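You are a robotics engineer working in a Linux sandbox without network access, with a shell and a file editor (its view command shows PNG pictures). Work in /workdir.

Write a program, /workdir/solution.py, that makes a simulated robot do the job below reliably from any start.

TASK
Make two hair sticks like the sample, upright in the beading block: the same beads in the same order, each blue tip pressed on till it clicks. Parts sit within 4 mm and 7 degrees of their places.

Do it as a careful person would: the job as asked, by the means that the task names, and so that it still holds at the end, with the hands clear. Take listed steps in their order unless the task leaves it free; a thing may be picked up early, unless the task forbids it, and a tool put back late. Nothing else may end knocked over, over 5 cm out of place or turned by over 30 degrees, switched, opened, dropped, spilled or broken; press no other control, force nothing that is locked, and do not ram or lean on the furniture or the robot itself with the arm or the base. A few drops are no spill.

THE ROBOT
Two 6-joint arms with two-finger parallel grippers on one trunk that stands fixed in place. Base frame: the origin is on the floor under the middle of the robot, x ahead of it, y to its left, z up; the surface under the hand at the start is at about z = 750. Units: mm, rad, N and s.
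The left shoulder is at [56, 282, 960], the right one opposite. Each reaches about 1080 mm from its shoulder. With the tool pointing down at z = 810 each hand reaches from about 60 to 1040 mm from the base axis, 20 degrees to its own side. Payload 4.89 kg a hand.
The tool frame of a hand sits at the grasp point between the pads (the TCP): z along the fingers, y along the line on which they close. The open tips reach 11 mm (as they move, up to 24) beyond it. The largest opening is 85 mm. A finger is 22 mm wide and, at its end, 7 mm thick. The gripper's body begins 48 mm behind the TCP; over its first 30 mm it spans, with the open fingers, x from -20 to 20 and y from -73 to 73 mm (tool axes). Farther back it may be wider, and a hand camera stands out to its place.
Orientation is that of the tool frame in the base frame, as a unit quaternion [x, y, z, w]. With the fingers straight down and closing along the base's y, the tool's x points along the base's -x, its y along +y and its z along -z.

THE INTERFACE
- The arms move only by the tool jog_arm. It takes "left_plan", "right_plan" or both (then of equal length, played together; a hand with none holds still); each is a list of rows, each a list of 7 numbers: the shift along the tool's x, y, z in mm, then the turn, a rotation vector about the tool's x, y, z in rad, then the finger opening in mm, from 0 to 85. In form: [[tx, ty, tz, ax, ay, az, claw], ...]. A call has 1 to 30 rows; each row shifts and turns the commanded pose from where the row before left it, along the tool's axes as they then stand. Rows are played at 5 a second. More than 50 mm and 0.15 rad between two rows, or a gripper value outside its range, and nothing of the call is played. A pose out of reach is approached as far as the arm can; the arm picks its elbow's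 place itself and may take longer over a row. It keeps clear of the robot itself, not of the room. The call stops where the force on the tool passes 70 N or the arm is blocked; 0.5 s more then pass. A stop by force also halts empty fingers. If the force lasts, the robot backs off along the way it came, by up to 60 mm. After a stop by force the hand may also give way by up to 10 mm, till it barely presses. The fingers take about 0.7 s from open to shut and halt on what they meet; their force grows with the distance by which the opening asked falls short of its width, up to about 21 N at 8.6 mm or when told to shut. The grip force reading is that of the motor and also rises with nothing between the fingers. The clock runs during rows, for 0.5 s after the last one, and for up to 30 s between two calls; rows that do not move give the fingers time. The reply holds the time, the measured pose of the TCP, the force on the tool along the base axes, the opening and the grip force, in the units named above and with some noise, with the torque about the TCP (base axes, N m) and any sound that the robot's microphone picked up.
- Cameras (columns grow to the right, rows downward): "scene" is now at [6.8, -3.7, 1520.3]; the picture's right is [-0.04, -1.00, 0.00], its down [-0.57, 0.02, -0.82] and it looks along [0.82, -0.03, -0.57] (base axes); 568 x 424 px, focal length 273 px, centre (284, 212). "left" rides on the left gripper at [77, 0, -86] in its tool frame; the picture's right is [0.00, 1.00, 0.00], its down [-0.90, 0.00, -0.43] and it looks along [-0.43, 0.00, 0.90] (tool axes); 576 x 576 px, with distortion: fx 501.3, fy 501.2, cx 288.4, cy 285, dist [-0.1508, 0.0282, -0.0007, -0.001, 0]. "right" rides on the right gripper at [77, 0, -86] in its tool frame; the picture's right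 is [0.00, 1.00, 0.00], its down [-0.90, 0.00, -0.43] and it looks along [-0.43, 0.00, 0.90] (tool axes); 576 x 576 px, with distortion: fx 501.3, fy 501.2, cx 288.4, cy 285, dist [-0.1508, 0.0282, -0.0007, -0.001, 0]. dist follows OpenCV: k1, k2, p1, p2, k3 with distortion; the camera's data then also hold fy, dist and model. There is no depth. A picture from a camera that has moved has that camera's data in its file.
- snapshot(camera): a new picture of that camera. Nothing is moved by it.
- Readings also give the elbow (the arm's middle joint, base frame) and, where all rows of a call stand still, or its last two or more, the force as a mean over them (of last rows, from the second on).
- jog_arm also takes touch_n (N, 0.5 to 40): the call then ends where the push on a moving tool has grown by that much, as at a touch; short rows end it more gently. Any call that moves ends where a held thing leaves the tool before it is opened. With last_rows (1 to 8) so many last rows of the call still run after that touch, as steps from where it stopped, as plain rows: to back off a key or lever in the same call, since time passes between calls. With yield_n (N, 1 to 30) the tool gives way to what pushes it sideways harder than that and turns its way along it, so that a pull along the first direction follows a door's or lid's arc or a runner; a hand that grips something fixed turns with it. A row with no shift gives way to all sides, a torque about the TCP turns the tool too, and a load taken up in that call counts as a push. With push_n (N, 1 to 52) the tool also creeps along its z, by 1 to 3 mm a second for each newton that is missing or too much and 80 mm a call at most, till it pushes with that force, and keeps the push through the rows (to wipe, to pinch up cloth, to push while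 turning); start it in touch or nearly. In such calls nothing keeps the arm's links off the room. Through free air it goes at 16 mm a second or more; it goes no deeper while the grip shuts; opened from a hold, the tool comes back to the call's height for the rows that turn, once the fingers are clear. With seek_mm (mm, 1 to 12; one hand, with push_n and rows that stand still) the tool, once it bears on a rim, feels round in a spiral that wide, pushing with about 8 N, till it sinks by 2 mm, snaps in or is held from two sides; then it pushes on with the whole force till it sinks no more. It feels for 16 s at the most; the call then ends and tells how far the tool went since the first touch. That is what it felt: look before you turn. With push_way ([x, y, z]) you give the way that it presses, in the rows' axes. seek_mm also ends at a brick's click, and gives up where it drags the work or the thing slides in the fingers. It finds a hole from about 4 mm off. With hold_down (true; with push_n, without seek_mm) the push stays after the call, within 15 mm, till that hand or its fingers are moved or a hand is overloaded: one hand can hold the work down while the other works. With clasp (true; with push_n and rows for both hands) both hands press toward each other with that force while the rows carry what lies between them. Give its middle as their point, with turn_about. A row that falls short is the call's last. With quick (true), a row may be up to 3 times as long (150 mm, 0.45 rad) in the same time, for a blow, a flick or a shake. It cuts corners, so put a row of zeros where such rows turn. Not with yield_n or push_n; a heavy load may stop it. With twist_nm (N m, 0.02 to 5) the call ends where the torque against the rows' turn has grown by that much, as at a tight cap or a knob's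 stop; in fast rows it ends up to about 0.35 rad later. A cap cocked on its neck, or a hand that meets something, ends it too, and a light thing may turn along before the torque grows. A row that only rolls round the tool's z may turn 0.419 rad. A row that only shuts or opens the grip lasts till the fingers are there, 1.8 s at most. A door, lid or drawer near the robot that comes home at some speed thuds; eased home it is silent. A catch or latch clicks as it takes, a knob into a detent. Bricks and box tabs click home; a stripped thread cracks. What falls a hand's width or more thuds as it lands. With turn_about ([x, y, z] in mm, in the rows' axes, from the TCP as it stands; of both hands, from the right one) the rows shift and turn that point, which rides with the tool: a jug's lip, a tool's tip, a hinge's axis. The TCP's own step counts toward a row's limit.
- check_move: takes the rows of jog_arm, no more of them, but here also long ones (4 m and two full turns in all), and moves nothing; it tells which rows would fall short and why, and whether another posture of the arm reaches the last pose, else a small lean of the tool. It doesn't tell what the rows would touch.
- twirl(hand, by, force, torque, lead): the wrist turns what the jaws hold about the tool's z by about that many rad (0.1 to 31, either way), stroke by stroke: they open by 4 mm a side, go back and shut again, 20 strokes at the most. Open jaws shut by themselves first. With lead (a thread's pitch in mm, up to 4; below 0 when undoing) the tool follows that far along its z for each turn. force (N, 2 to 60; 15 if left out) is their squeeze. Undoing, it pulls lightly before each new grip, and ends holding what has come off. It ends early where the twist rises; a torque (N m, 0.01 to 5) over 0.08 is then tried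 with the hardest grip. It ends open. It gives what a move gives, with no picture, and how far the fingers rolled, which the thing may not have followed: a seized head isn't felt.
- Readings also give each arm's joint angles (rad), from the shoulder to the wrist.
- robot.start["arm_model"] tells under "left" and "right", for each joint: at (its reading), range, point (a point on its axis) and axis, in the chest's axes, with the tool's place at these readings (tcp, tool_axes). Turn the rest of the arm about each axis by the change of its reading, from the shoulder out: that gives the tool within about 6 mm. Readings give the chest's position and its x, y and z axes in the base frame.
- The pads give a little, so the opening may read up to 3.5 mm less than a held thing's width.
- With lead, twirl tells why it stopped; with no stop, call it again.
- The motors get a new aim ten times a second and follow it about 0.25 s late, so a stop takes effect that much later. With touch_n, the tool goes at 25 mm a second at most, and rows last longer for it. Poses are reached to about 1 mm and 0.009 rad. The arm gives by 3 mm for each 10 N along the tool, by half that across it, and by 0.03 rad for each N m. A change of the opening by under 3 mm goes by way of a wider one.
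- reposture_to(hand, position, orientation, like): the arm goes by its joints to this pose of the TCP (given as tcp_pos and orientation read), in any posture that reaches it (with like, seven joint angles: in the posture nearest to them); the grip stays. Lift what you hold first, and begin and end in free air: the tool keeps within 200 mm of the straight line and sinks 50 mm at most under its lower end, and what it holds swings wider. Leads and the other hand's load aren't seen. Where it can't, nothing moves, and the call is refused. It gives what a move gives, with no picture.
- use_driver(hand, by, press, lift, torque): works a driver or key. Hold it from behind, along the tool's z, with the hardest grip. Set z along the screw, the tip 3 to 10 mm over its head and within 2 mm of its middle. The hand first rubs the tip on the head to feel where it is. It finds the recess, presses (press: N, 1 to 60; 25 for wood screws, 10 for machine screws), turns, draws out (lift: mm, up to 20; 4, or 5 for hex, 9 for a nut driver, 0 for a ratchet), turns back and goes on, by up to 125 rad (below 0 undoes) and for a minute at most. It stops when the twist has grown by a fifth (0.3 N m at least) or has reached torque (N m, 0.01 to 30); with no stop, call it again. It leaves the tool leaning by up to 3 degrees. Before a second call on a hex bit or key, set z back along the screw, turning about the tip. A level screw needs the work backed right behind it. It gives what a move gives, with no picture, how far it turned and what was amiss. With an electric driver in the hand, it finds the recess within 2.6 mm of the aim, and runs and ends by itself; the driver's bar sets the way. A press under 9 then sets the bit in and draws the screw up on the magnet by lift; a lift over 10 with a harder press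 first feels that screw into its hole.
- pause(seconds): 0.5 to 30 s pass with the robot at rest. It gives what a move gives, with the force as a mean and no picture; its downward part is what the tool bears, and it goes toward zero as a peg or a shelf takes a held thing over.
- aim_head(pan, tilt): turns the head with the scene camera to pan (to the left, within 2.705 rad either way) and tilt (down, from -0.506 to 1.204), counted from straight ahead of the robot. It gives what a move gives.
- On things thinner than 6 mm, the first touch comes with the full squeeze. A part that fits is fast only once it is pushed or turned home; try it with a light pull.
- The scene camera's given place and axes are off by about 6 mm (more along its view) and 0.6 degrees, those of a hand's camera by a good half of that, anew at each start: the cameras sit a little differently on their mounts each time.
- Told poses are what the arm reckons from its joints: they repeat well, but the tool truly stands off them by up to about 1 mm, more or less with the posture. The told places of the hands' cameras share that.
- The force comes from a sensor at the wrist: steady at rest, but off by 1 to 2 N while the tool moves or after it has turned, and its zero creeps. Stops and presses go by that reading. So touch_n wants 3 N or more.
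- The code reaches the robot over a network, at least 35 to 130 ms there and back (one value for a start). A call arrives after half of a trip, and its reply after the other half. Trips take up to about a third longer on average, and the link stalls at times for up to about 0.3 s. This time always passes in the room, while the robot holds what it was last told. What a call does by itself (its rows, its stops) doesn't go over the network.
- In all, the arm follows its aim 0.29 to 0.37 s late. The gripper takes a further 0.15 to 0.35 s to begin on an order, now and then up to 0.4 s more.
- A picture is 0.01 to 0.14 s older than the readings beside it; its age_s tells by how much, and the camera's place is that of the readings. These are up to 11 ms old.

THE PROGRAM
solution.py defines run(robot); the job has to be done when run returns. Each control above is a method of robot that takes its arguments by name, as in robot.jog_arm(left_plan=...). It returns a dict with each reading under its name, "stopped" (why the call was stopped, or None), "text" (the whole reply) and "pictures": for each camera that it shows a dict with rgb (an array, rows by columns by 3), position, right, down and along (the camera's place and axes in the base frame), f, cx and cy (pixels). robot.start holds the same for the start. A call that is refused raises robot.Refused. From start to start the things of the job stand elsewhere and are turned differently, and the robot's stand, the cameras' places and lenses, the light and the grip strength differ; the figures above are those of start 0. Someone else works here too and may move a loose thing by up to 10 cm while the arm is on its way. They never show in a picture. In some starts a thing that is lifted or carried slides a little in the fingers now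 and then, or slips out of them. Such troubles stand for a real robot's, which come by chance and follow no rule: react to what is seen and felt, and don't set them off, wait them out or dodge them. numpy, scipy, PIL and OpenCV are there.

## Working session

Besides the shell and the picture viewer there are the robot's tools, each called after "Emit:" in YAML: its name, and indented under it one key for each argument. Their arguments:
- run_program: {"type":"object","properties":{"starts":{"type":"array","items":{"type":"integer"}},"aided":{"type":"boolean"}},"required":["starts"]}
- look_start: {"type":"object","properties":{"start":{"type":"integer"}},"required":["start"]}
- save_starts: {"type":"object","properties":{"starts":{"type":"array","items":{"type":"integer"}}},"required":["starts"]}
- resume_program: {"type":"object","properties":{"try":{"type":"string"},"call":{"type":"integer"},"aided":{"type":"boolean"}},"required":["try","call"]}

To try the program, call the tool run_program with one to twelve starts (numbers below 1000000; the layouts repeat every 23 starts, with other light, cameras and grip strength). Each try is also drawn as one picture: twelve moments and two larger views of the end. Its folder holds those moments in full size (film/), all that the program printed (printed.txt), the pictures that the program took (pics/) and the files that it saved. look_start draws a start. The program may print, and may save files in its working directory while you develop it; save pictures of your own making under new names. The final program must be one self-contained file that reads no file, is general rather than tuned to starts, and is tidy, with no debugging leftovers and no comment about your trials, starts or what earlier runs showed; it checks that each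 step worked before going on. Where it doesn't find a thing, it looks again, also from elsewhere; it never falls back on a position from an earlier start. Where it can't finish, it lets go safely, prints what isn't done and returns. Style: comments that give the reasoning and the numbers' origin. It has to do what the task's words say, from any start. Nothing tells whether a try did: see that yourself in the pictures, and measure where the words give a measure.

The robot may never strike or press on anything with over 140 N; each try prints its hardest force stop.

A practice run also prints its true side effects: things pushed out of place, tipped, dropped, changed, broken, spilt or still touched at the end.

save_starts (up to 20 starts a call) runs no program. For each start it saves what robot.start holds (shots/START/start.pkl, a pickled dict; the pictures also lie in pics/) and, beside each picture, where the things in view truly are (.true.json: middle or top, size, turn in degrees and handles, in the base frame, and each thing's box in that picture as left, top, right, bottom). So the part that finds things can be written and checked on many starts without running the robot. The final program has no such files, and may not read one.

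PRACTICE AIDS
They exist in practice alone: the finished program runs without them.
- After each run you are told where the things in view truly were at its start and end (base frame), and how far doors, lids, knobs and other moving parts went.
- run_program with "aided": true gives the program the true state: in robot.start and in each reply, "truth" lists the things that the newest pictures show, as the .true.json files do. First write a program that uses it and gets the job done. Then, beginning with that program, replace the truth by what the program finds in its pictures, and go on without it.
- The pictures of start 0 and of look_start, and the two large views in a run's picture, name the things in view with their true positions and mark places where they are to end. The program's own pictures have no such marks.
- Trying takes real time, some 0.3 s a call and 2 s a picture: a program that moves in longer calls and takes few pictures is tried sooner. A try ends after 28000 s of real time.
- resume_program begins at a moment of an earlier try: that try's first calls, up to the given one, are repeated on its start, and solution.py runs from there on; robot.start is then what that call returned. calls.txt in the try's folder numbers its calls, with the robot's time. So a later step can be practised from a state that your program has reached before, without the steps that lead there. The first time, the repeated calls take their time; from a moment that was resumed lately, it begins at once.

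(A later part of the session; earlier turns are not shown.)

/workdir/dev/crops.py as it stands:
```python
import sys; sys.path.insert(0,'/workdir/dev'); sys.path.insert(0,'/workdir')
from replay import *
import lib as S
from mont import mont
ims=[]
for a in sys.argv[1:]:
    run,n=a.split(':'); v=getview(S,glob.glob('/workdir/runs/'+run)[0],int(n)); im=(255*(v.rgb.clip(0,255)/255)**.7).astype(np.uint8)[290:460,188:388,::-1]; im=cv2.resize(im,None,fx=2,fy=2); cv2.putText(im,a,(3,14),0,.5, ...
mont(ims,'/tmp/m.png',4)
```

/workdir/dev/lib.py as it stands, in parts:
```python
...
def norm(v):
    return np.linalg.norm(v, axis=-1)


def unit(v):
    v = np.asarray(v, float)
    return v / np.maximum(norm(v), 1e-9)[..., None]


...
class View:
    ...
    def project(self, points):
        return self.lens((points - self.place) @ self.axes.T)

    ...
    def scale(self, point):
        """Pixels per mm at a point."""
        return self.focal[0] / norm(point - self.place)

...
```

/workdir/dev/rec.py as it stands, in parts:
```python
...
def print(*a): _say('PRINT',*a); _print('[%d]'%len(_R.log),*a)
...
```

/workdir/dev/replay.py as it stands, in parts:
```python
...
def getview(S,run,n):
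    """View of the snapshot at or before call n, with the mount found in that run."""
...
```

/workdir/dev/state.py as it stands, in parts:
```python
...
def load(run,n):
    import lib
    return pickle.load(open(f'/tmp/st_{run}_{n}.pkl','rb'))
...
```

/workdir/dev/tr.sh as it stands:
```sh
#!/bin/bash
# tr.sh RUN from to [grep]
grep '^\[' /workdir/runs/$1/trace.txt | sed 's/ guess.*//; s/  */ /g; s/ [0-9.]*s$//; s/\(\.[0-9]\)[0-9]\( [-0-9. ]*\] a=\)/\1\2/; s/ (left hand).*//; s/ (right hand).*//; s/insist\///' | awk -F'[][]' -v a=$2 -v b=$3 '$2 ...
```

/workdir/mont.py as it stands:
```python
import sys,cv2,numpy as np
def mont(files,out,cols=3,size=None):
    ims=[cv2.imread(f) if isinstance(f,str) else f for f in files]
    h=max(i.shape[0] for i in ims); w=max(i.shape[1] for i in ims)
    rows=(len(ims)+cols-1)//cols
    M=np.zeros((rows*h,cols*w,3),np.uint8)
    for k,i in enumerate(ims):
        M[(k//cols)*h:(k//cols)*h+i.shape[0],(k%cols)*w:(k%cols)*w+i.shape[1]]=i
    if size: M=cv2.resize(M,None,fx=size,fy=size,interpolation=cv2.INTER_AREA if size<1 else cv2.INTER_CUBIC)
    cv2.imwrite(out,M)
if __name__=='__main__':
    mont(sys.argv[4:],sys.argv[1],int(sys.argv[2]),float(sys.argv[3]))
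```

View /tmp/m.png

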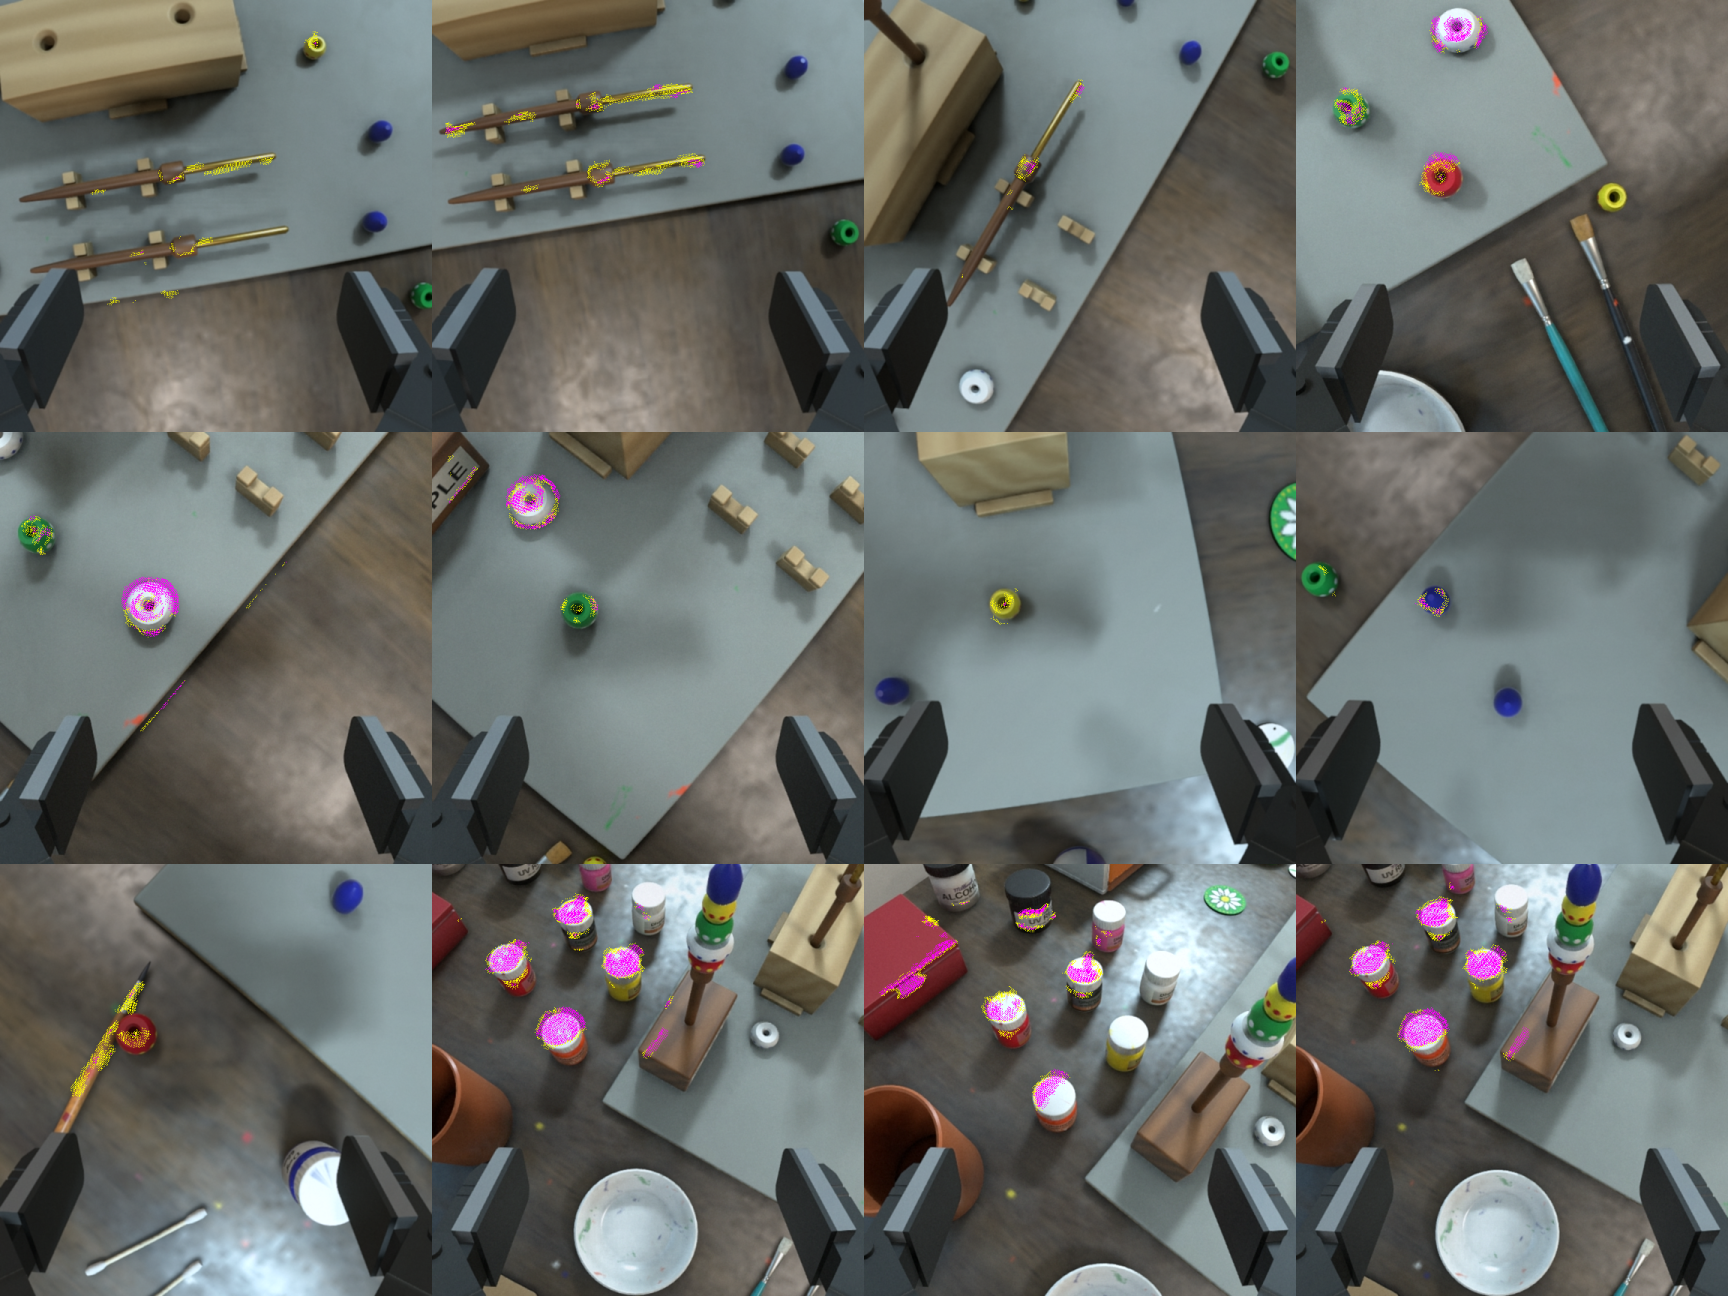

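```bash
cd /workdir; cat dev/slides.py; python3 dev/slides.py '01[345]*' | cut -c1-170; grep -h PRINT runs/01[45]*/trace.txt | grep -v "sample, from" | sed 's/^\[[0-9]*\] PRINT//; s/\[.*\]//' | sort | uniq -c | sort -rn; grep -n "slipped" runs/01[345]*/trace.txt | grep PRINT
```

```text
import re,glob,sys,numpy as np
np.set_printoptions(precision=1,suppress=True)
arr=lambda s:np.array(s.split(),float)
for run in sorted(sum([glob.glob('/workdir/runs/'+a) for a in sys.argv[1:]],[])):
    n=0;first=False
    for l in open(run+'/trace.txt'):
        if m:=re.search(r'plan_grasp .*final=(\w+) held=\[[^\]]*\] \[([^\]]*)\]',l): axis=arr(m[2])
        if m:=re.search(r'refind (.*) c=',l): kind=m[1]
        if m:=re.search(r'pick gap=(\S+) held=\[([^\]]*)\]',l): c=arr(m[2]); n+=1; a0=axis
        if m:=re.match(r'\[(\d+)\] fit_held (.*) c=\[([^\]]*)\] a=\[([^\]]*)\]',l):
            d=arr(m[3])-c; up=a0; fw=np.array([-up[2],0,up[0]]); ang=np.degrees(np.arccos(np.clip(arr(m[4])@a0/np.linalg.norm(arr(m[4]))/np.linalg.norm(a0),-1,1)))
            if abs(d@fw)>2 or abs(d@up)>3.2 or ang>9: print(run[-11:],m[1],'#%d'%n,m[2],'from',c[[0,2]],'fw %.1f up %.1f turn %.0f'%(d@fw,d@up,ang)); c=arr(m[3]); a0=arr(m[4])
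        if 'PRINT' in l and ('left the tool' in l or 'slipped' in l): print(run[-11:],l[:5],'#%d'%n,'SLIP',kind,c[[0,2]],re.findall(r'row \d+',l))
/014_start0 344 #8 green bead from [-5.5 19.4] fw -2.1 up -0.7 turn 1
/014_start1 252 #5 red bead from [-6.  20.1] fw -2.8 up 0.1 turn 2
/014_start1 [280] #6 SLIP white bead [-8.2 22. ] ['row 1']
/014_start1 369 #9 yellow bead from [-7.  20.7] fw -3.3 up -0.2 turn 6
/014_start1 482 #12 white bead from [-8.1 21.4] fw 3.8 up -10.8 turn 15
/014_start1 544 #14 yellow bead from [-6.3 20.8] fw -3.3 up -1.1 turn 3
014_start10 289 #6 white bead from [-7.1 21.2] fw 4.9 up -6.6 turn 29
014_start10 294 #6 white bead from [-7.3 29.4] fw 1.0 up 4.6 turn 28
014_start20 331 #7 red bead from [-6. 20.] fw -4.2 up -2.5 turn 1
014_start20 438 #10 yellow bead from [-6.9 22. ] fw 5.0 up -3.9 turn 4
014_start20 526 #12 red bead from [-6.2 19.9] fw -3.4 up 3.8 turn 27
014_start20 582 #13 white bead from [-7. 21.] fw 2.4 up -0.2 turn 2
014_start20 649 #15 yellow bead from [-8.  20.6] fw 2.1 up -0.1 turn 1
/014_start9 [187] #3 SLIP stick [ 7.9 33.3] []
/014_start9 516 #12 red bead from [-6.6 19.8] fw -2.3 up -1.8 turn 4
/014_start9 579 #14 green bead from [ 7.6 22.4] fw 2.0 up -1.3 turn 1
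015_start11 [138] #2 SLIP stick [14. 33.] ['row 1']
015_start11 196 #4 red bead from [-6.3 19.5] fw -5.4 up 0.7 turn 2
015_start11 309 #7 yellow bead from [-7.2 20.1] fw -3.5 up -0.3 turn 1
015_start11 389 #9 red bead from [-6.2 19.5] fw -6.8 up -1.8 turn 2
015_start11 438 #10 white bead from [-7.  21.3] fw -1.5 up 3.5 turn 4
015_start11 471 #11 green bead from [-6.3 19.8] fw -4.1 up 0.6 turn 2
/015_start2 [195] #4 SLIP red bead [-5.9 19.8] ['row 11']
/015_start2 220 #5 red bead from [-5.6 20.2] fw -7.2 up -0.9 turn 2
/015_start2 283 #7 green bead from [-5.9 20. ] fw -5.6 up -1.4 turn 4
/015_start2 400 #10 red bead from [-6.1 19.8] fw -3.4 up -0.1 turn 2
/015_start2 [460] #12 SLIP green bead [-5. 20.] ['row 22']
015_start20 297 #7 green bead from [-6.4 20.1] fw -4.6 up -1.5 turn 2
015_start20 414 #10 red bead from [-5.9 19.9] fw -12.6 up 3.5 turn 45
015_start20 425 #10 red bead from [-15.7  11.3] fw 0.5 up -1.2 turn 54
015_start20 [428] #10 SLIP red bead [-16.7  12.2] []
/015_start3 232 #5 red bead from [-6.  19.8] fw -5.2 up 0.1 turn 1
/015_start3 446 #11 white bead from [-8.3 21.5] fw 4.4 up 2.0 turn 1
/015_start3 479 #12 green bead from [-5.7 19.7] fw -4.1 up -0.9 turn 1
/015_start3 512 #13 yellow bead from [-6.9 20.7] fw -7.7 up 0.4 turn 3
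/015_start4 434 #10 red bead from [-6.4 19.5] fw -7.2 up -1.0 turn 1
/015_start4 665 #14 blue tip from [-6.7 19.8] fw -0.4 up 0.1 turn 24
/015_start4 668 #14 blue tip from [-6.9 19.5] fw 0.3 up -0.5 turn 21
/015_start5 349 #6 yellow bead from [-7.2 21.5] fw 3.8 up -1.8 turn 1
/015_start6 245 #5 white bead from [-8.2 20.9] fw 2.2 up 2.5 turn 2
/015_start7 166 #3 stick from [13.4 32. ] fw -2.2 up -1.2 turn 1
/015_start7 479 #12 yellow bead from [-7.  20.5] fw -2.4 up 0.5 turn 1
/015_start8 183 #3 red bead from [-6.3 19.4] fw -6.0 up 0.2 turn 2
/015_start8 245 #5 green bead from [-6.1 19.9] fw -4.5 up 0.1 turn 1
/015_start8 425 #10 green bead from [-5.8 19.8] fw -2.9 up -0.5 turn 2
     24  Trying again: there is no room to grip the blue tip at .
     15  Trying again: the left arm has no free way to .
     11  Both hair sticks stand finished in the block.
     10  Trying again: the hole is not to be seen.
      6  Trying again: the sample is not to be seen.
      5  Trying again: the blue tip is no longer where it was.
      3  Trying again: the white bead is no longer where it was.
      2  Trying again: the red bead has turned too far in the fingers.
      2  Not done: the left hair stick: there is no room to grip the blue tip at .
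      1  calls 732 cpu 1149 04:26 05:27
      1  calls 724 cpu 733 04:26 05:20
      1  calls 702 cpu 298 05:35 06:17
      1  calls 621 cpu 397 04:26 05:06
      1  calls 610 cpu 1393 05:35 06:42
      1  calls 609 cpu 367 04:27 05:05
      1  calls 608 cpu 306 05:35 06:13
      1  calls 604 cpu 317 04:27 05:03
      1  calls 596 cpu 281 05:36 06:15
      1  calls 578 cpu 354 05:35 06:16
      1  calls 567 cpu 280 05:35 06:11
      1  calls 553 cpu 330 05:35 06:13
      1  calls 547 cpu 262 05:35 06:11
      1  calls 540 cpu 241 05:36 06:10
      1  calls 272 cpu 184 05:35 05:55
      1  calls 163 cpu 146 04:26 04:37
      1  Trying again: the white bead has turned too far in the fingers.
      1  Trying again: the stick keeps sliding in the fingers.
      1  Trying again: the stick is no longer where it was.
      1  Trying again: the stick has slipped out of the fingers.
      1  Trying again: the right arm did not arrive: stopped in row 1 (right hand): the held thing left the tool; the commanded pose is now the measured one.
      1  Trying again: the red bead is no longer where it was.
      1  Trying again: the red bead has slipped out of the fingers.
      1  Trying again: the left arm did not arrive: stopped in row 22 (left hand): the held thing left the tool; the commanded pose is now the measured one.
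      1  Trying again: the left arm did not arrive: stopped in row 11 (left hand): the held thing left the tool; the commanded pose is now the measured one.
      1  Trying again: the left arm did not arrive: stopped in row 1 (left hand): the held thing left the tool; the commanded pose is now the measured one.
      1  Trying again: the blue tip is not seen in its place.
      1  Not done: the right hair stick: the left arm has no free way to .
      1  Not done: the left hair stick: the left arm has no free way to .
      1  Not done: the left hair stick: no loose red bead is to be seen.
      1  Not done: parking the left arm: the left arm has no free way to .
      1  Not done: emptying the hands: the left arm has no free way to .
      1  Not done: both hair sticks: the sample is not to be seen.
      1  Going on: the blue tip is no longer where it was.
runs/014_start9/trace.txt:52:[187] PRINT Trying again: the stick has slipped out of the fingers.
runs/015_start20/trace.txt:165:[428] PRINT Trying again: the red bead has slipped out of the fingers.
```

```bash
cd /workdir; cat > dev/presses.py <<'E'
import sys,glob,pickle,numpy as np
for run in sorted(sum([glob.glob('/workdir/runs/'+a) for a in sys.argv[1:]],[])):
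    log=pickle.load(open(run+'/log.pkl','rb'))[0]; line=None
    for n,(name,tag,k,d) in enumerate(log):
        if name=='snapshot': continue
        h='left' if 'left_plan' in k else 'right'; p=np.array(d[h+'_tcp_pos']); F=np.array(d[h+'_ft_force'])
        if 'press_on/lower' in tag:
            if line: print(line)
            p0,F0=p,F; line='%s %d%s:'%(run[-11:],n+1,' T' if d['stopped'] else '')
        elif 'press_home' in tag and line: line+=' %.1f/%.0f/%.0f%s'%(p0[2]-p[2]-1,(F-F0)[2],np.linalg.norm((F-F0)[:2]),'*' if 'heard' in d['text'] else '')
        elif line: print(line); line=None
E
python3 dev/presses.py '01[45]*'; dev/tr.sh 015_start4 655 690
```

```text
/014_start0 418: 0.2/1/1 1.2/2/1 1.9/3/1 2.7/5/1 3.4/6/0 3.8/7/0 4.6/8/0 7.9/7/0* 8.5/8/1 9.3/8/1 9.5/10/1 9.5/1/1
/014_start0 593: 0.6/-1/1 1.5/1/1 2.6/3/0 2.9/4/1 3.4/6/0 4.5/7/0 5.3/8/1 8.1/6/1* 9.2/8/1 9.6/11/1 9.0/2/1
/014_start1 407: 0.7/0/1 2.3/1/0 3.0/3/1 3.8/6/1 4.7/7/0 5.4/8/1 6.0/9/0 8.9/7/1* 9.3/9/1 9.7/12/1 9.1/4/1
/014_start1 581: -0.8/2/1 0.4/4/0 0.7/5/1 1.5/5/0 2.0/7/0 2.5/8/1 4.9/6/0* 6.0/7/1 6.1/9/0 6.7/11/0 6.4/1/0
014_start10 397: -0.6/2/0 0.0/4/0 0.4/5/0 1.3/6/0 2.2/7/0 2.4/9/1 5.9/6/0* 6.1/8/0 6.3/10/0 6.0/1/0
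014_start10 577: 0.4/1/0 1.7/2/0 2.3/3/0 2.7/5/0 3.7/6/0 4.4/8/0 4.7/9/0 6.8/7/0* 8.3/8/0 8.3/10/0 8.1/3/0
014_start20 479: 0.6/-0/0 1.7/2/1 2.6/3/0 3.2/3/1 3.7/5/1 4.7/6/1 5.4/7/1 6.2/9/1 8.8/7/2* 10.1/7/1 11.1/10/1 11.4/11/2 11.2/2/2
/014_start9 456: 0.1/-0/1 0.9/1/0 2.0/3/0 2.3/4/0 3.4/6/1 4.4/7/1 4.9/8/1 6.9/7/1* 8.0/7/1 8.5/10/1 9.0/13/0 8.5/-2/1
/014_start9 696: -0.3/1/0 0.8/2/0 1.4/4/1 1.7/4/0 2.7/6/0 3.1/8/0 3.6/8/0 6.5/7/1* 7.4/9/0 7.6/10/0 7.4/3/0
015_start11 345: 0.3/2/1 0.8/3/0 1.4/5/0 2.5/6/0 3.0/7/0 3.6/9/0 6.2/7/0* 6.8/8/0 7.0/9/0 7.3/12/0 7.0/0/0
015_start11 540: 0.5/0/0 1.0/3/1 2.1/4/1 2.5/5/1 3.3/6/1 4.3/8/1 4.5/9/1 7.6/7/0* 8.1/8/0 8.4/10/0 7.9/3/0
/015_start2 353: 0.6/0/1 1.6/-0/1 3.3/0/0 3.8/0/0 5.1/3/0 5.6/4/0 6.6/6/0 7.3/7/0 7.9/8/0 10.4/7/0* 11.3/7/0 11.6/10/1 12.1/12/0 11.2/-1/0
/015_start2 567: 0.5/0/1 0.7/2/1 1.4/3/1 2.0/5/1 2.8/6/1 3.5/7/1 4.1/9/1 6.8/7/1* 7.3/8/1 7.8/10/1 8.0/12/1 7.8/3/1
015_start20 364: 1.1/-0/0 1.7/0/0 3.1/2/1 3.6/3/1 4.4/5/1 5.1/6/0 5.7/7/0 7.0/8/1 9.1/7/0 10.3/6/1 11.5/7/0* 13.0/8/0 13.5/10/0 15.7/9/0 15.9/11/0 15.5/2/2
/015_start3 367: 0.8/-0/0 1.8/1/0 2.5/3/0 3.2/5/0 4.0/6/0 4.7/8/0 5.1/8/0 7.3/7/0* 8.7/7/0 9.0/10/0 9.2/12/0 8.9/2/0
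/015_start3 548: 0.5/-0/0 2.0/0/1 2.8/1/1 4.0/3/1 4.5/5/1 5.6/6/1 6.3/6/1 7.0/8/0 7.5/9/1 10.4/7/1* 10.7/9/1 10.9/10/1 10.9/1/0
/015_start4 335: 0.6/-0/0 1.0/3/0 1.1/5/0 1.2/6/0 1.4/9/0 1.5/11/1 1.5/13/0 1.7/14/0 2.0/16/0 2.3/19/1 3.6/19/1 8.2/13/5 10.5/13/8 10.7/15/8 10.9/17/7 11.0/19/8 10.4/4/4
/015_start4 390: 0.7/-1/1 1.2/1/0 1.9/3/0 2.4/5/0 3.1/6/1 3.9/7/1 4.7/8/0 7.2/7/1* 8.0/8/1 8.2/10/1 8.0/2/1
/015_start4 672: 0.7/0/0 1.6/2/0 2.7/2/0 4.0/4/0 4.4/5/1 5.0/6/1 5.8/7/0 6.1/7/0 6.8/9/0 9.1/7/1* 10.0/9/1 10.4/11/1 8.8/0/0
/015_start5 385: 0.7/0/0 1.8/0/1 3.0/0/0 3.8/2/0 4.3/4/1 4.9/6/1 5.9/6/0 6.3/7/1 6.7/9/1 10.2/7/0* 10.3/9/1 10.7/10/1 10.5/2/1
/015_start6 343: 0.9/-0/0 1.4/2/0 2.6/3/0 3.0/5/0 3.8/6/1 4.3/7/1 4.5/8/0 8.2/7/0* 8.3/8/1 8.5/10/1 8.7/12/0 8.4/2/1
/015_start6 524: 0.5/0/0 0.9/2/1 2.0/4/0 2.5/5/0 3.1/6/0 3.8/7/0 4.9/8/1 5.2/9/0 7.9/7/0* 8.6/9/0 8.8/10/0 8.5/2/0
/015_start7 326: 0.0/-0/1 0.7/1/2 2.0/3/1 2.4/4/1 2.8/6/1 3.6/6/2 4.4/7/2 5.0/9/2 7.3/6/1* 8.1/8/1 8.5/9/1 9.1/10/2 10.6/12/1 9.9/-0/0
/015_start7 516: 0.7/-0/0 1.5/-0/0 2.5/1/0 3.4/3/1 3.9/4/1 4.0/5/1 5.4/6/1 5.7/7/1 6.4/9/1 9.3/7/1* 9.5/8/0 9.7/9/1 10.2/12/1 9.7/-1/1
/015_start8 314: 1.0/-0/0 2.0/-0/0 3.3/1/0 4.5/3/0 4.9/4/0 5.5/6/0 6.5/7/1 7.1/9/0 9.2/7/0* 10.5/8/0 10.8/10/0 10.6/1/0
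/015_start8 512: 0.9/0/1 1.9/0/1 3.0/3/1 3.4/4/1 3.9/5/1 4.8/7/1 5.8/9/1 6.3/11/0 9.2/8/0* 9.8/9/0 9.9/11/1 9.6/2/1
[657] pick gap=13.6 held=[-6.66 -0. 19.82]
[662] fit_pin (pin c=[875.1 189.88 931.6 ] a=[ 0.01 -0. 1. ] cl=1.84 cr=0.00; yellow bead c=[875.36 189.96 921.14] a=[ 0.01 -0. 1. ] cl=3.66 cr=0.00 ERR=[-0.6 -0. 0.1] tilt 0/0)
[662] sight_mouth [875.21 189.87 935.6 ]
[662] fit_held blue tip c=[-6.9 -0.46 19.94] a=[ 0.65 0. -0.76] cl=1.79 cr=0.00 ERR=[-0.5 0.5 0.2] tilt 1/0
[665] fit_held blue tip c=[-6.8 -0.22 19.48] a=[ 0.91 0.07 -0.41] cl=2.40 cr=0.00 ERR=[ 0. 0.7 -0.5] tilt 24/0
[668] fit_held blue tip c=[-7.2 -0.25 19.96] a=[ 0.72 -0.07 -0.69] cl=1.46 cr=0.00 ERR=[-0.4 -0.1 -0.8] tilt 21/24
[671] fit_held blue tip c=[-6.9 -0.44 20.13] a=[ 0.72 -0.08 -0.69] cl=2.43 cr=0.00 ERR=[-0.2 0.4 -0.5] tilt 1/6
[671] line_up ([875.21 189.87 935.6 ]; 11.00)
[672] lower -2.02 F=[-0.1 0.1 -1.3] stopped=None
[682] HEARD make_sticks/add/put_in_place/press_on/press_home/line/play ['heard: snap']
[685] press_home True
```

```bash
cd /workdir; dev/tr.sh 015_start4 318 356; grep -h "fit_held blue" runs/01[45]*/trace.txt | sed 's/  */ /g' | cut -c1-150 | awk '{print}' | head -70; python3 dev/crops.py 015_start4:331 015_start4:334 015_start4:662 015_start4:665 015_start4:668 015_start4:671 015_start20:363 015_start2:352
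```

```text
[320] examine blue tip c=[931.4 39.0 767.5 ] a=[0. 0. 1.] cl=2.00 cr=0.90 ERR=[-0.6 0. 0.5] tilt 0/0
[320] plan_grasp right p=[925.89 32.12 785.28] z=[ 0.42 0.52 -0.74] y=[ 0.78 -0.62 0. ] open=25.91794871794872 final=True held=[-5.33 -0. 19.13] [ 0.67 0. -0.74]
[323] refind blue tip c=[931.7 39.01 767.5 ] a=[0. 0. 1.] cl=2.22 cr=0.90 ERR=[-0.2 0. 0.5] tilt 0/0
[326] pick gap=14.1 held=[-4.73 -0. 19.3 ]
[331] fit_pin (pin c=[878.0 108.87 931.46] a=[ 0.03 -0.01 1. ] cl=1.66 cr=0.00; yellow bead c=[877.82 108.93 921.3 ] a=[ 0.03 -0.01 1. ] cl=3.41 cr=0.00 ERR=[-0.2 -0.1 0.3] tilt 2/1)
[331] sight_mouth [878.13 108.84 935.46]
[331] fit_held blue tip c=[-4.8 0.3 19.04] a=[ 0.67 0. -0.74] cl=2.39 cr=0.00 ERR=[ 0.2 0.3 -0.7] tilt 0/0
[334] fit_held blue tip c=[-4.5 0.29 18.89] a=[ 0.68 -0.01 -0.74] cl=2.72 cr=0.00 ERR=[-0.1 0.1 0.3] tilt 1/0
[334] line_up ([878.13 108.84 935.46]; 11.00)
[335] lower -0.73 F=[0.3 0.1 0.3] stopped=None
[352] press_home False
[353] fit_held blue tip c=[-2.9 0.48 19.34] a=[ 0.7 0.01 -0.71] cl=2.24 cr=0.00 ERR=[-0.2 0.4 -1. ] tilt 3/15
[354] HEARD make_sticks/add/put_in_place/let_go/set_claw/settle/play ['heard: thud']
[414] fit_held blue tip c=[-5.99 0.21 17.58] a=[ 0.42 -0.01 -0.91] cl=2.50 cr=0.00 ERR=[-0.7 -0.4 -0.5] tilt 2/0 0.2s
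[417] fit_held blue tip c=[-6.08 0.13 17.7 ] a=[ 0.42 -0.01 -0.91] cl=2.45 cr=0.00 ERR=[ 0.4 -0. 0. ] tilt 1/0 0.3s
[589] fit_held blue tip c=[-5.9 -0.35 19.59] a=[ 0.62 -0.01 -0.78] cl=2.55 cr=0.00 ERR=[ 0.9 0.6 -0.7] tilt 0/0 0.1s
[592] fit_held blue tip c=[-5.85 -0.29 19.46] a=[ 0.62 0.01 -0.78] cl=3.15 cr=0.00 ERR=[ 0.6 -0.2 -0.5] tilt 0/1 0.2s
[403] fit_held blue tip c=[ 8.63 0.21 18.49] a=[ 0.78 0.04 -0.63] cl=2.40 cr=0.00 ERR=[-0.5 0.3 0.5] tilt 4/3 0.2s
[406] fit_held blue tip c=[ 8.65 0.11 18.63] a=[ 0.77 0.05 -0.64] cl=2.32 cr=0.00 ERR=[-0.2 0.1 -0. ] tilt 1/2 0.2s
[577] fit_held blue tip c=[-5.23 -0.16 17.69] a=[ 0.45 0.01 -0.9 ] cl=2.35 cr=0.00 ERR=[-0.4 -0.3 -0.7] tilt 0/0 0.2s
[580] fit_held blue tip c=[-5.15 -0.18 17.75] a=[ 0.44 0.02 -0.9 ] cl=2.26 cr=0.00 ERR=[-0.1 -0.6 -0.1] tilt 1/0 0.2s
[101] fit_held blue tip c=[-7.7 0.5 20.03] a=[ 0.38 0. -0.92] cl=1.89 cr=0.00 ERR=[-0.2 -0.3 -2.5] tilt 0/0 0.2s
[393] fit_held blue tip c=[-5.58 0.74 17.74] a=[ 0.47 -0.02 -0.88] cl=2.35 cr=0.00 ERR=[ 0.5 -0.5 -0.2] tilt 3/0 0.2s
[396] fit_held blue tip c=[-5.59 0.68 17.87] a=[ 0.43 0. -0.91] cl=2.59 cr=0.00 ERR=[ 0.1 -0.1 -0.9] tilt 1/0 0.2s
[573] fit_held blue tip c=[-4.92 0.54 17.81] a=[ 0.47 0.02 -0.88] cl=2.36 cr=0.00 ERR=[-0.2 0.3 -0.4] tilt 2/0 0.1s
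[576] fit_held blue tip c=[-4.67 0.77 17.84] a=[ 0.45 0. -0.9 ] cl=2.47 cr=0.00 ERR=[ 0.5 -1.2 -0.1] tilt 0/0 0.2s
[146] fit_held blue tip c=[-4.8 -0.12 17.17] a=[ 0.39 0.01 -0.92] cl=2.32 cr=0.00 ERR=[-0.7 0.2 0.9] tilt 3/0 0.2s
[167] fit_held blue tip c=[-6.38 -0.26 19.81] a=[ 0.63 -0.04 -0.78] cl=1.96 cr=0.00 ERR=[-0.4 -0.3 -0.1] tilt 2/0 0.2s
[475] fit_held blue tip c=[-5.36 -0.12 17.34] a=[ 0.43 0. -0.9 ] cl=2.30 cr=0.00 ERR=[-1.3 -0.3 0.7] tilt 1/1 0.2s
[478] fit_held blue tip c=[-5.31 -0.12 17.29] a=[ 0.43 0. -0.9 ] cl=2.17 cr=0.00 ERR=[-0.2 -0.3 0.3] tilt 1/1 0.2s
[452] fit_held blue tip c=[ 9.13 0.32 19.48] a=[ 0.7 -0.02 -0.71] cl=2.63 cr=0.00 ERR=[-0.1 0.4 -0.2] tilt 1/0 0.2s
[455] fit_held blue tip c=[ 9.05 0.37 19.73] a=[ 0.69 -0.02 -0.72] cl=2.68 cr=0.00 ERR=[ 0.4 0.2 -0.5] tilt 1/0 0.2s
[669] fit_held blue tip c=[-3.94 0.06 15.95] a=[ 0.04 -0.01 -1. ] cl=2.47 cr=0.00 ERR=[-0. -1. -0.1] tilt 1/0 0.1s
[692] fit_held blue tip c=[-5.48 0.01 17.64] a=[ 0.45 0.02 -0.89] cl=2.19 cr=0.00 ERR=[ 0.7 -0.2 -1.2] tilt 1/0 0.2s
[695] fit_held blue tip c=[-5.29 0.28 17.54] a=[ 0.41 -0.01 -0.91] cl=2.13 cr=0.00 ERR=[ 0.2 0.1 -0.2] tilt 2/0 0.3s
[341] fit_held blue tip c=[-4.43 -0.09 17.66] a=[ 0.42 0.01 -0.91] cl=2.81 cr=0.00 ERR=[-0.7 -0.3 -0.5] tilt 2/1 0.3s
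[344] fit_held blue tip c=[-4.4 -0.09 17.61] a=[ 0.4 0. -0.92] cl=2.80 cr=0.00 ERR=[-0.3 -0. 0.4] tilt 2/1 0.3s
[536] fit_held blue tip c=[-5.59 0.05 17.52] a=[ 0.44 0.01 -0.9 ] cl=2.29 cr=0.00 ERR=[ 0.1 -0.6 -0.2] tilt 1/1 0.2s
[539] fit_held blue tip c=[-5.51 0.02 17.6 ] a=[ 0.44 0.02 -0.9 ] cl=2.15 cr=0.00 ERR=[-0.7 -0.7 -0.6] tilt 1/1 0.3s
[349] fit_held blue tip c=[11.01 -0. 20.89] a=[ 0.74 0.04 -0.67] cl=2.68 cr=0.00 ERR=[-0.3 0.4 -2.5] tilt 3/3 0.2s
[352] fit_held blue tip c=[11.12 0.07 20.77] a=[ 0.74 0.05 -0.67] cl=2.72 cr=0.00 ERR=[ 0.2 -0.7 -2.8] tilt 4/3 0.2s
[563] fit_held blue tip c=[-5.26 -0.31 16.89] a=[ 0.44 0.03 -0.9 ] cl=2.26 cr=0.00 ERR=[ 0.4 -0.6 0.1] tilt 2/0 0.3s
[566] fit_held blue tip c=[-5.1 -0.13 16.83] a=[ 0.43 0.05 -0.9 ] cl=2.28 cr=0.00 ERR=[-0.2 0.1 0. ] tilt 3/0 0.3s
[108] fit_held blue tip c=[-6.32 -0.51 18.86] a=[ 0.63 0.01 -0.78] cl=1.93 cr=0.00 ERR=[-0.5 0.9 -0.8] tilt 1/1 0.3s
[129] fit_held blue tip c=[-4.28 -0.42 17.51] a=[ 0.39 0. -0.92] cl=2.38 cr=0.00 ERR=[0.1 1. 0.8] tilt 3/0 0.3s
[360] fit_held blue tip c=[-4.51 -0.37 18.32] a=[ 0.44 0.01 -0.9 ] cl=2.28 cr=0.00 ERR=[-0.3 -0.5 -0.4] tilt 1/1 0.2s
[363] fit_held blue tip c=[-4.62 -0.58 18.42] a=[ 0.45 0.02 -0.9 ] cl=2.25 cr=0.00 ERR=[-0.6 -0.3 0.1] tilt 2/1 0.3s
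[363] fit_held blue tip c=[-4.86 -0.01 18.01] a=[ 0.44 0. -0.9 ] cl=2.66 cr=0.00 ERR=[ 0.1 -0.5 -0.2] tilt 0/0 0.2s
[366] fit_held blue tip c=[-4.75 -0.13 18.08] a=[ 0.4 0.01 -0.92] cl=2.72 cr=0.00 ERR=[ 0.4 -0. -0.3] tilt 3/0 0.4s
[544] fit_held blue tip c=[-4.29 0.02 17.6 ] a=[ 0.43 0.01 -0.9 ] cl=2.25 cr=0.00 ERR=[-0.8 0.4 -0.3] tilt 0/1 0.2s
[547] fit_held blue tip c=[-4.06 0.24 17.54] a=[ 0.42 0.02 -0.91] cl=2.28 cr=0.00 ERR=[-0.5 0.2 0.3] tilt 2/0 0.2s
[331] fit_held blue tip c=[-4.83 0.3 19.04] a=[ 0.67 0. -0.74] cl=2.39 cr=0.00 ERR=[ 0.2 0.3 -0.7] tilt 0/0 0.2s
[334] fit_held blue tip c=[-4.58 0.29 18.89] a=[ 0.68 -0.01 -0.74] cl=2.72 cr=0.00 ERR=[-0.1 0.1 0.3] tilt 1/0 0.2s
[353] fit_held blue tip c=[-2.98 0.48 19.34] a=[ 0.7 0.01 -0.71] cl=2.24 cr=0.00 ERR=[-0.2 0.4 -1. ] tilt 3/15 0.3s
[386] fit_held blue tip c=[-4.2 -0.3 17.57] a=[ 0.42 0.01 -0.91] cl=2.78 cr=0.00 ERR=[-0.1 -0.4 -0.4] tilt 1/0 0.2s
[389] fit_held blue tip c=[-4.19 -0.26 17.51] a=[ 0.4 0.01 -0.92] cl=2.92 cr=0.00 ERR=[-0.4 -0.2 -0.1] tilt 3/0 0.4s
[662] fit_held blue tip c=[-6.97 -0.46 19.94] a=[ 0.65 0. -0.76] cl=1.79 cr=0.00 ERR=[-0.5 0.5 0.2] tilt 1/0 0.2s
[665] fit_held blue tip c=[-6.87 -0.22 19.48] a=[ 0.91 0.07 -0.41] cl=2.40 cr=0.00 ERR=[ 0. 0.7 -0.5] tilt 24/0 0.2s
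[668] fit_held blue tip c=[-7.24 -0.25 19.96] a=[ 0.72 -0.07 -0.69] cl=1.46 cr=0.00 ERR=[-0.4 -0.1 -0.8] tilt 21/24 0.3s
[671] fit_held blue tip c=[-6.97 -0.44 20.13] a=[ 0.72 -0.08 -0.69] cl=2.43 cr=0.00 ERR=[-0.2 0.4 -0.5] tilt 1/6 0.3s
[381] fit_held blue tip c=[-5.47 -0.16 17.57] a=[ 0.45 -0.01 -0.89] cl=2.49 cr=0.00 ERR=[-0.8 -0. 0.3] tilt 1/0 0.1s
[384] fit_held blue tip c=[-5.22 -0.3 17.39] a=[ 0.41 -0. -0.91] cl=2.68 cr=0.00 ERR=[0.2 0.3 0.6] tilt 2/0 0.2s
[339] fit_held blue tip c=[-5.25 0.25 16.94] a=[ 0.42 0.03 -0.91] cl=2.27 cr=0.00 ERR=[-0. -0.8 -0.1] tilt 2/1 0.2s
[342] fit_held blue tip c=[-5.36 0.36 17.05] a=[ 0.43 0.04 -0.9 ] cl=2.26 cr=0.00 ERR=[ 0.3 -1.8 0.7] tilt 3/1 0.2s
[520] fit_held blue tip c=[-5.29 0.18 17.38] a=[ 0.47 -0.01 -0.89] cl=2.38 cr=0.00 ERR=[ 0.3 -0.3 0.1] tilt 2/0 0.3s
[523] fit_held blue tip c=[-5.12 0.21 17.35] a=[ 0.44 0.02 -0.9 ] cl=2.40 cr=0.00 ERR=[-0.1 0.1 -0.4] tilt 1/0 0.3s
[322] fit_held blue tip c=[10.05 -0.64 19.03] a=[ 0.7 -0.01 -0.71] cl=2.51 cr=0.00 ERR=[0.6 0.5 1.5] tilt 4/4 0.4s
[325] fit_held blue tip c=[ 9.94 -0.62 19.4 ] a=[ 0.68 -0.01 -0.73] cl=2.40 cr=0.00 ERR=[ 1.1 -0.3 1.2] tilt 1/0 0.2s
[512] fit_held blue tip c=[ 8.88 -0.06 18.64] a=[ 0.83 0.01 -0.56] cl=2.28 cr=0.00 ERR=[-0. 0.7 -1.5] tilt 5/2 0.2s
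[515] fit_held blue tip c=[ 9.1 0.1 18.74] a=[ 0.81 0. -0.59] cl=2.07 cr=0.00 ERR=[ 0.4 0.3 -1.2] tilt 2/3 0.2s
[310] fit_held blue tip c=[-4.99 0.11 17.99] a=[ 0.41 -0. -0.91] cl=2.50 cr=0.00 ERR=[-0.2 -1.3 -0.4] tilt 2/0 0.2s
[313] fit_held blue tip c=[-4.96 0.13 18.01] a=[ 0.41 -0.01 -0.91] cl=2.35 cr=0.00 ERR=[-0. -0.3 -0. ] tilt 2/0 0.2s
[508] fit_held blue tip c=[-4.72 -0.27 17.68] a=[ 0.45 -0.01 -0.89] cl=2.10 cr=0.00 ERR=[ 0. 0.6 -0.7] tilt 1/0 0.1s
[511] fit_held blue tip c=[-4.51 -0.42 17.69] a=[ 0.44 -0.02 -0.9 ] cl=2.29 cr=0.00 ERR=[-0.1 -0.7 -0.5] tilt 1/0 0.3s
```

View /tmp/m.png

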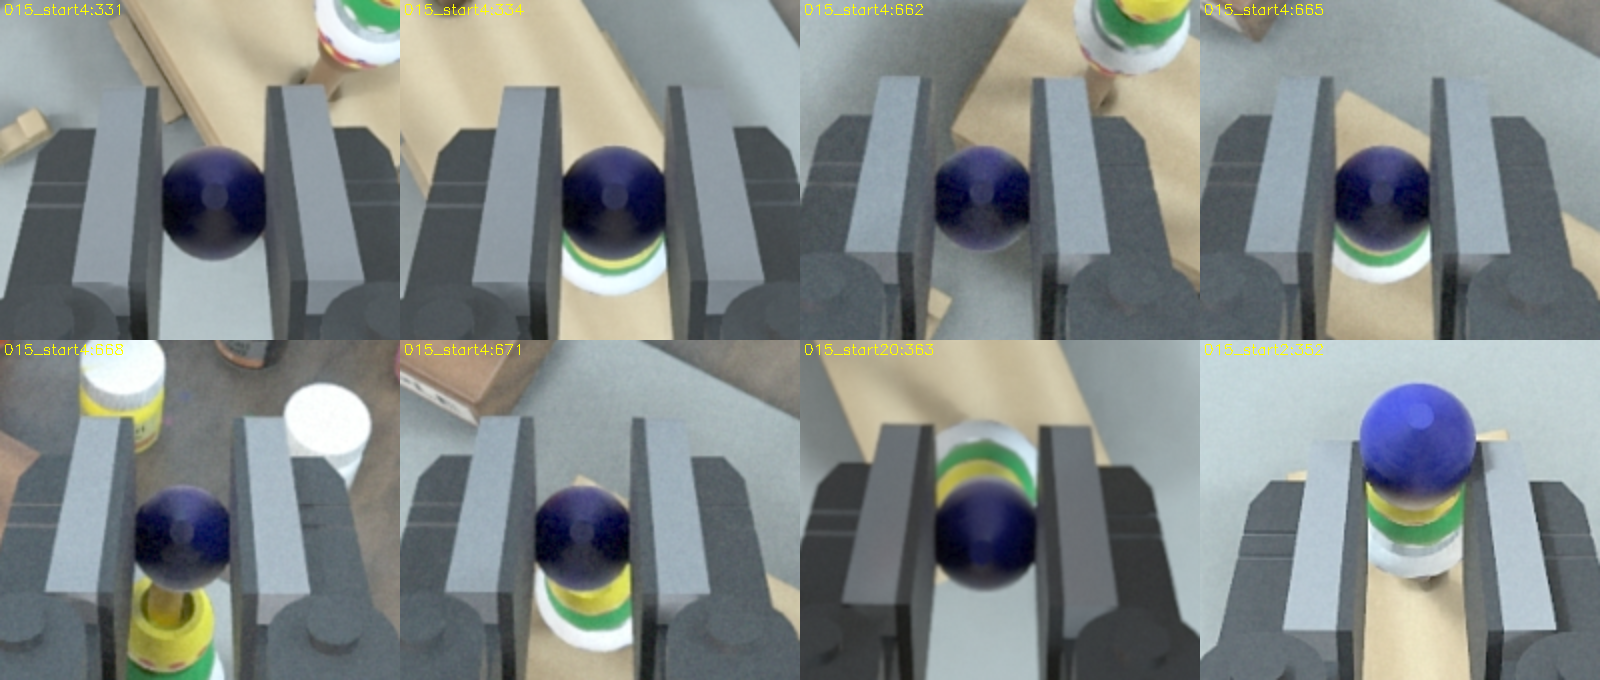

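```bash
cd /workdir; python3 dev/show.py 015_start4 332 353 | cut -c1-120; cat > /tmp/a.py <<'E'
import pickle
log=pickle.load(open('/workdir/runs/015_start4/log.pkl','rb'))[0]
for n in (329,331,334,353):
    t=log[n-1][3]['truth']; t=t.get('things') if isinstance(t,dict) else t
    print(n,[(y['name'],y.get('centre'),y.get('tilt')) for y in t if 'centre' in y and abs(y['centre'][0]-877)<15 and abs(y['centre'][1]-110)<15])
E
python3 /tmp/a.py; python3 dev/show.py 015_start4 pics 0.8 329 331 353
```

```text
332 729 line_up/line r 5 [872.9, 101.6, 973.3] F [0.6, -0.4, -0.4] gap 14.1  
333 730 line_up/line r 3 [873.0, 101.3, 965.4] F [-0.3, 0.1, 0.3] gap 14.1  
334 snap right
335 732 lower/line r 3 [873.2, 101.4, 962.8] F [0.3, 0.1, 0.3] gap 14.1  
336 733 press_home/line r 2 [872.9, 101.7, 961.2] F [0.6, -0.3, 0.0] gap 14.1  
337 735 press_home/line r 2 [872.8, 101.6, 960.8] F [0.2, -0.1, 3.5] gap 14.1  
338 736 press_home/line r 2 [873.7, 101.4, 960.7] F [0.2, -0.3, 5.0] gap 14.1  
339 737 press_home/line r 2 [873.6, 101.3, 960.6] F [0.5, -0.1, 6.7] gap 14.1  
340 738 press_home/line r 2 [873.3, 101.2, 960.4] F [0.2, -0.2, 9.6] gap 14.1  
341 739 press_home/line r 2 [873.2, 101.1, 960.3] F [-0.1, -0.3, 11.2] gap 14.1  
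342 741 press_home/line r 2 [874.0, 101.5, 960.3] F [0.5, 0.3, 13.5] gap 14.1  
343 742 press_home/line r 2 [874.0, 101.4, 960.1] F [0.3, 0.1, 14.8] gap 14.1  
344 743 press_home/line r 2 [873.9, 101.3, 959.8] F [0.2, 0.1, 16.3] gap 14.1  
345 744 press_home/line r 2 [873.9, 101.1, 959.5] F [0.5, -0.5, 18.9] gap 14.1  
346 745 press_home/line r 2 [873.5, 101.5, 958.2] F [0.4, -0.4, 19.4] gap 14.1  
347 747 press_home/line r 2 [874.2, 99.0, 953.6] F [0.8, -5.1, 13.4] gap 13.6  
348 748 press_home/line r 2 [874.2, 98.2, 951.3] F [-1.7, -7.5, 13.2] gap 13.6  
349 749 press_home/line r 2 [874.5, 98.2, 951.1] F [-1.3, -7.3, 15.2] gap 13.6  
350 750 press_home/line r 2 [874.2, 98.2, 950.9] F [-1.1, -7.0, 17.7] gap 13.6  
351 751 press_home/line r 2 [874.3, 98.4, 950.8] F [-2.7, -7.6, 19.3] gap 13.6  
352 752 press_home/line r 1 [875.0, 97.4, 951.4] F [-0.7, -3.8, 3.9] gap 13.6  
353 snap right
329 [('small bead', [878.0, 109.0, 921.0], 1), ('hair stick', [877.0, 109.0, 850.0], 1), ('barrel bead', [878.0, 109.0, 883.0], 1), ('disc bead', [878.0, 109.0, 895.0], 1), ('round bead', [878.0, 109.0, 907.0], 1)]
331 [('small bead', [878.0, 109.0, 921.0], 1), ('hair stick', [877.0, 109.0, 850.0], 1), ('barrel bead', [878.0, 109.0, 883.0], 1), ('disc bead', [878.0, 109.0, 895.0], 1), ('round bead', [878.0, 109.0, 907.0], 1)]
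334 [('small bead', [878.0, 109.0, 921.0], 1), ('hair stick', [877.0, 109.0, 850.0], 1), ('barrel bead', [878.0, 109.0, 883.0], 1), ('disc bead', [878.0, 109.0, 895.0], 1), ('round bead', [878.0, 109.0, 907.0], 1), ('pointed tip', [878.0, 109.0, 948.0], 0)]
353 [('small bead', [878.0, 116.0, 921.0], 3), ('hair stick', [877.0, 113.0, 850.0], 2), ('barrel bead', [878.0, 114.0, 883.0], 3), ('disc bead', [878.0, 115.0, 895.0], 3), ('round bead', [878.0, 115.0, 907.0], 3), ('pointed tip', [881.0, 106.0, 936.0], 15)]
```

View /tmp/m.png

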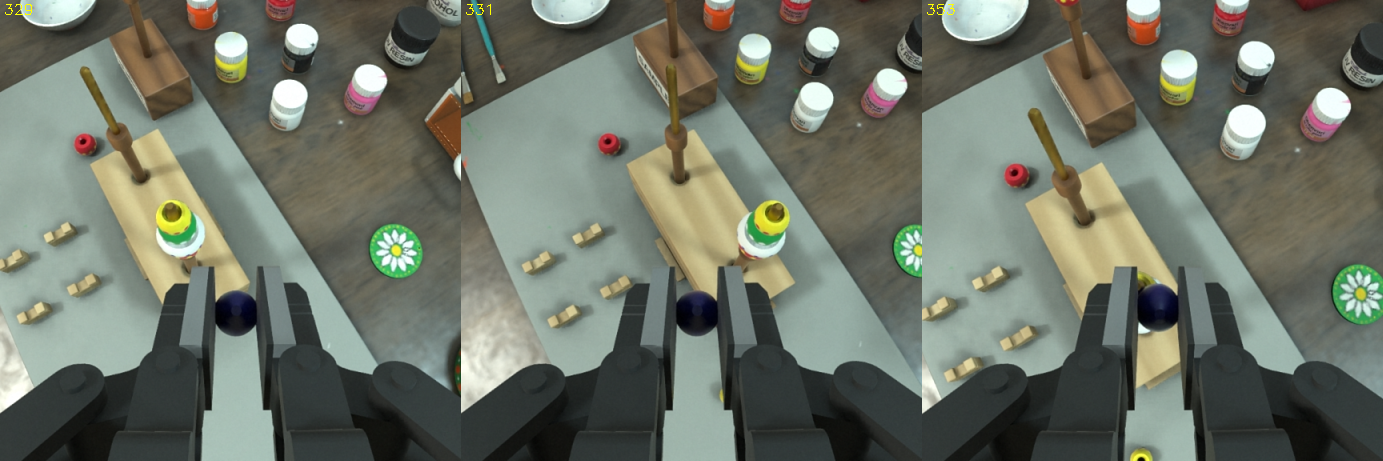

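```bash
cd /workdir; grep -H "examine blue" runs/01[2345]*/trace.txt | grep -v "a=\[0. 0. 1.\] cl.*guess" | sed 's/guess.*//; s/  */ /g' | cut -c1-170
```

```text
runs/014_start1/trace.txt:[392] examine blue tip c=[628.14 91.28 756.81] a=[ 0.74 0.67 -0.06] cl=1.97 cr=0.91 ERR=[-0.9 0.3 -0.2] tilt 93/98 
runs/014_start9/trace.txt:[440] examine blue tip c=[654.84 261.71 757. ] a=[-1. -0.02 -0. ] cl=1.88 cr=0.93 ERR=[ 0.8 0.7 -0. ] tilt 90/90 
runs/015_start2/trace.txt:[338] examine blue tip c=[653.31 117.3 756.94] a=[-0.98 -0.19 -0.02] cl=2.06 cr=0.92 ERR=[ 1.3 0.3 -0.1] tilt 91/96 
runs/015_start5/trace.txt:[585] examine blue tip c=[932.52 -2.53 764.99] a=[ 0.16 -0.2 0.97] cl=1.27 cr=0.31 ERR=[ 0.5 -0.5 -2. ] tilt 15/0 
runs/015_start7/trace.txt:[311] examine blue tip c=[744.2 31.91 757.17] a=[-0.85 -0.52 0.06] cl=2.00 cr=0.97 ERR=[ 0.2 -1.1 0.2] tilt 86/90 
runs/015_start7/trace.txt:[501] examine blue tip c=[ 832.86 -102.46 757.06] a=[-0.43 -0.9 0.02] cl=1.75 cr=0.96 ERR=[-0.1 -0.5 0.1] tilt 89/90 
```

```bash
cd /workdir; cat > /tmp/a.py <<'E'
import sys; sys.path.insert(0,'/workdir/dev'); sys.path.insert(0,'/workdir')
from replay import *
import lib as S
from mont import mont
cases=[('014_start1',392,[628.14,91.28,756.81],[.74,.67,-.06]),('014_start9',440,[654.84,261.71,757],[-1,0,0]),('015_start2',338,[653.31,117.3,757],[-.98,-.19,0]),('015_start7',311,[744.2,31.91,757.17],[-.85,-.52,0]),('015_start7',501,[832.86,-102.46,757],[-.43,-.9,0])]
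out=[]
for r,n,c,a in cases:
    run='/workdir/runs/'+r; log=pickle.load(open(run+'/log.pkl','rb'))[0]; c=np.array(c); a=np.array(a)
    for k,e in enumerate(log[:n+4]):
        if e[0]=='snapshot':
            p=e[3]['pictures'][e[2]['camera']]; d=c-np.array(p['position']); cos=S.unit(d)@a
            if cos>0.25 and S.unit(d)@p['along']>0.86: out.append((cos**.5/S.norm(d),run,k+1,c))
ims=[]
for _,run,k,c in sorted(out,key=lambda o:-o[0])[:10]:
    v=getview(S,run,k); p=v.project(c); s=v.scale(c)
    M=np.array([[s/10,0,p[0]-15*s],[0,s/10,p[1]-15*s]]); im=cv2.warpAffine(v.rgb,M,(300,300),flags=cv2.WARP_INVERSE_MAP|cv2.INTER_CUBIC)
    ims.append((255*(im.clip(0,255)/255)**.6).astype(np.uint8)[:,:,::-1].copy())
mont(ims,'/tmp/m.png',5)
E
python3 /tmp/a.py
```

```text
(no output)
```

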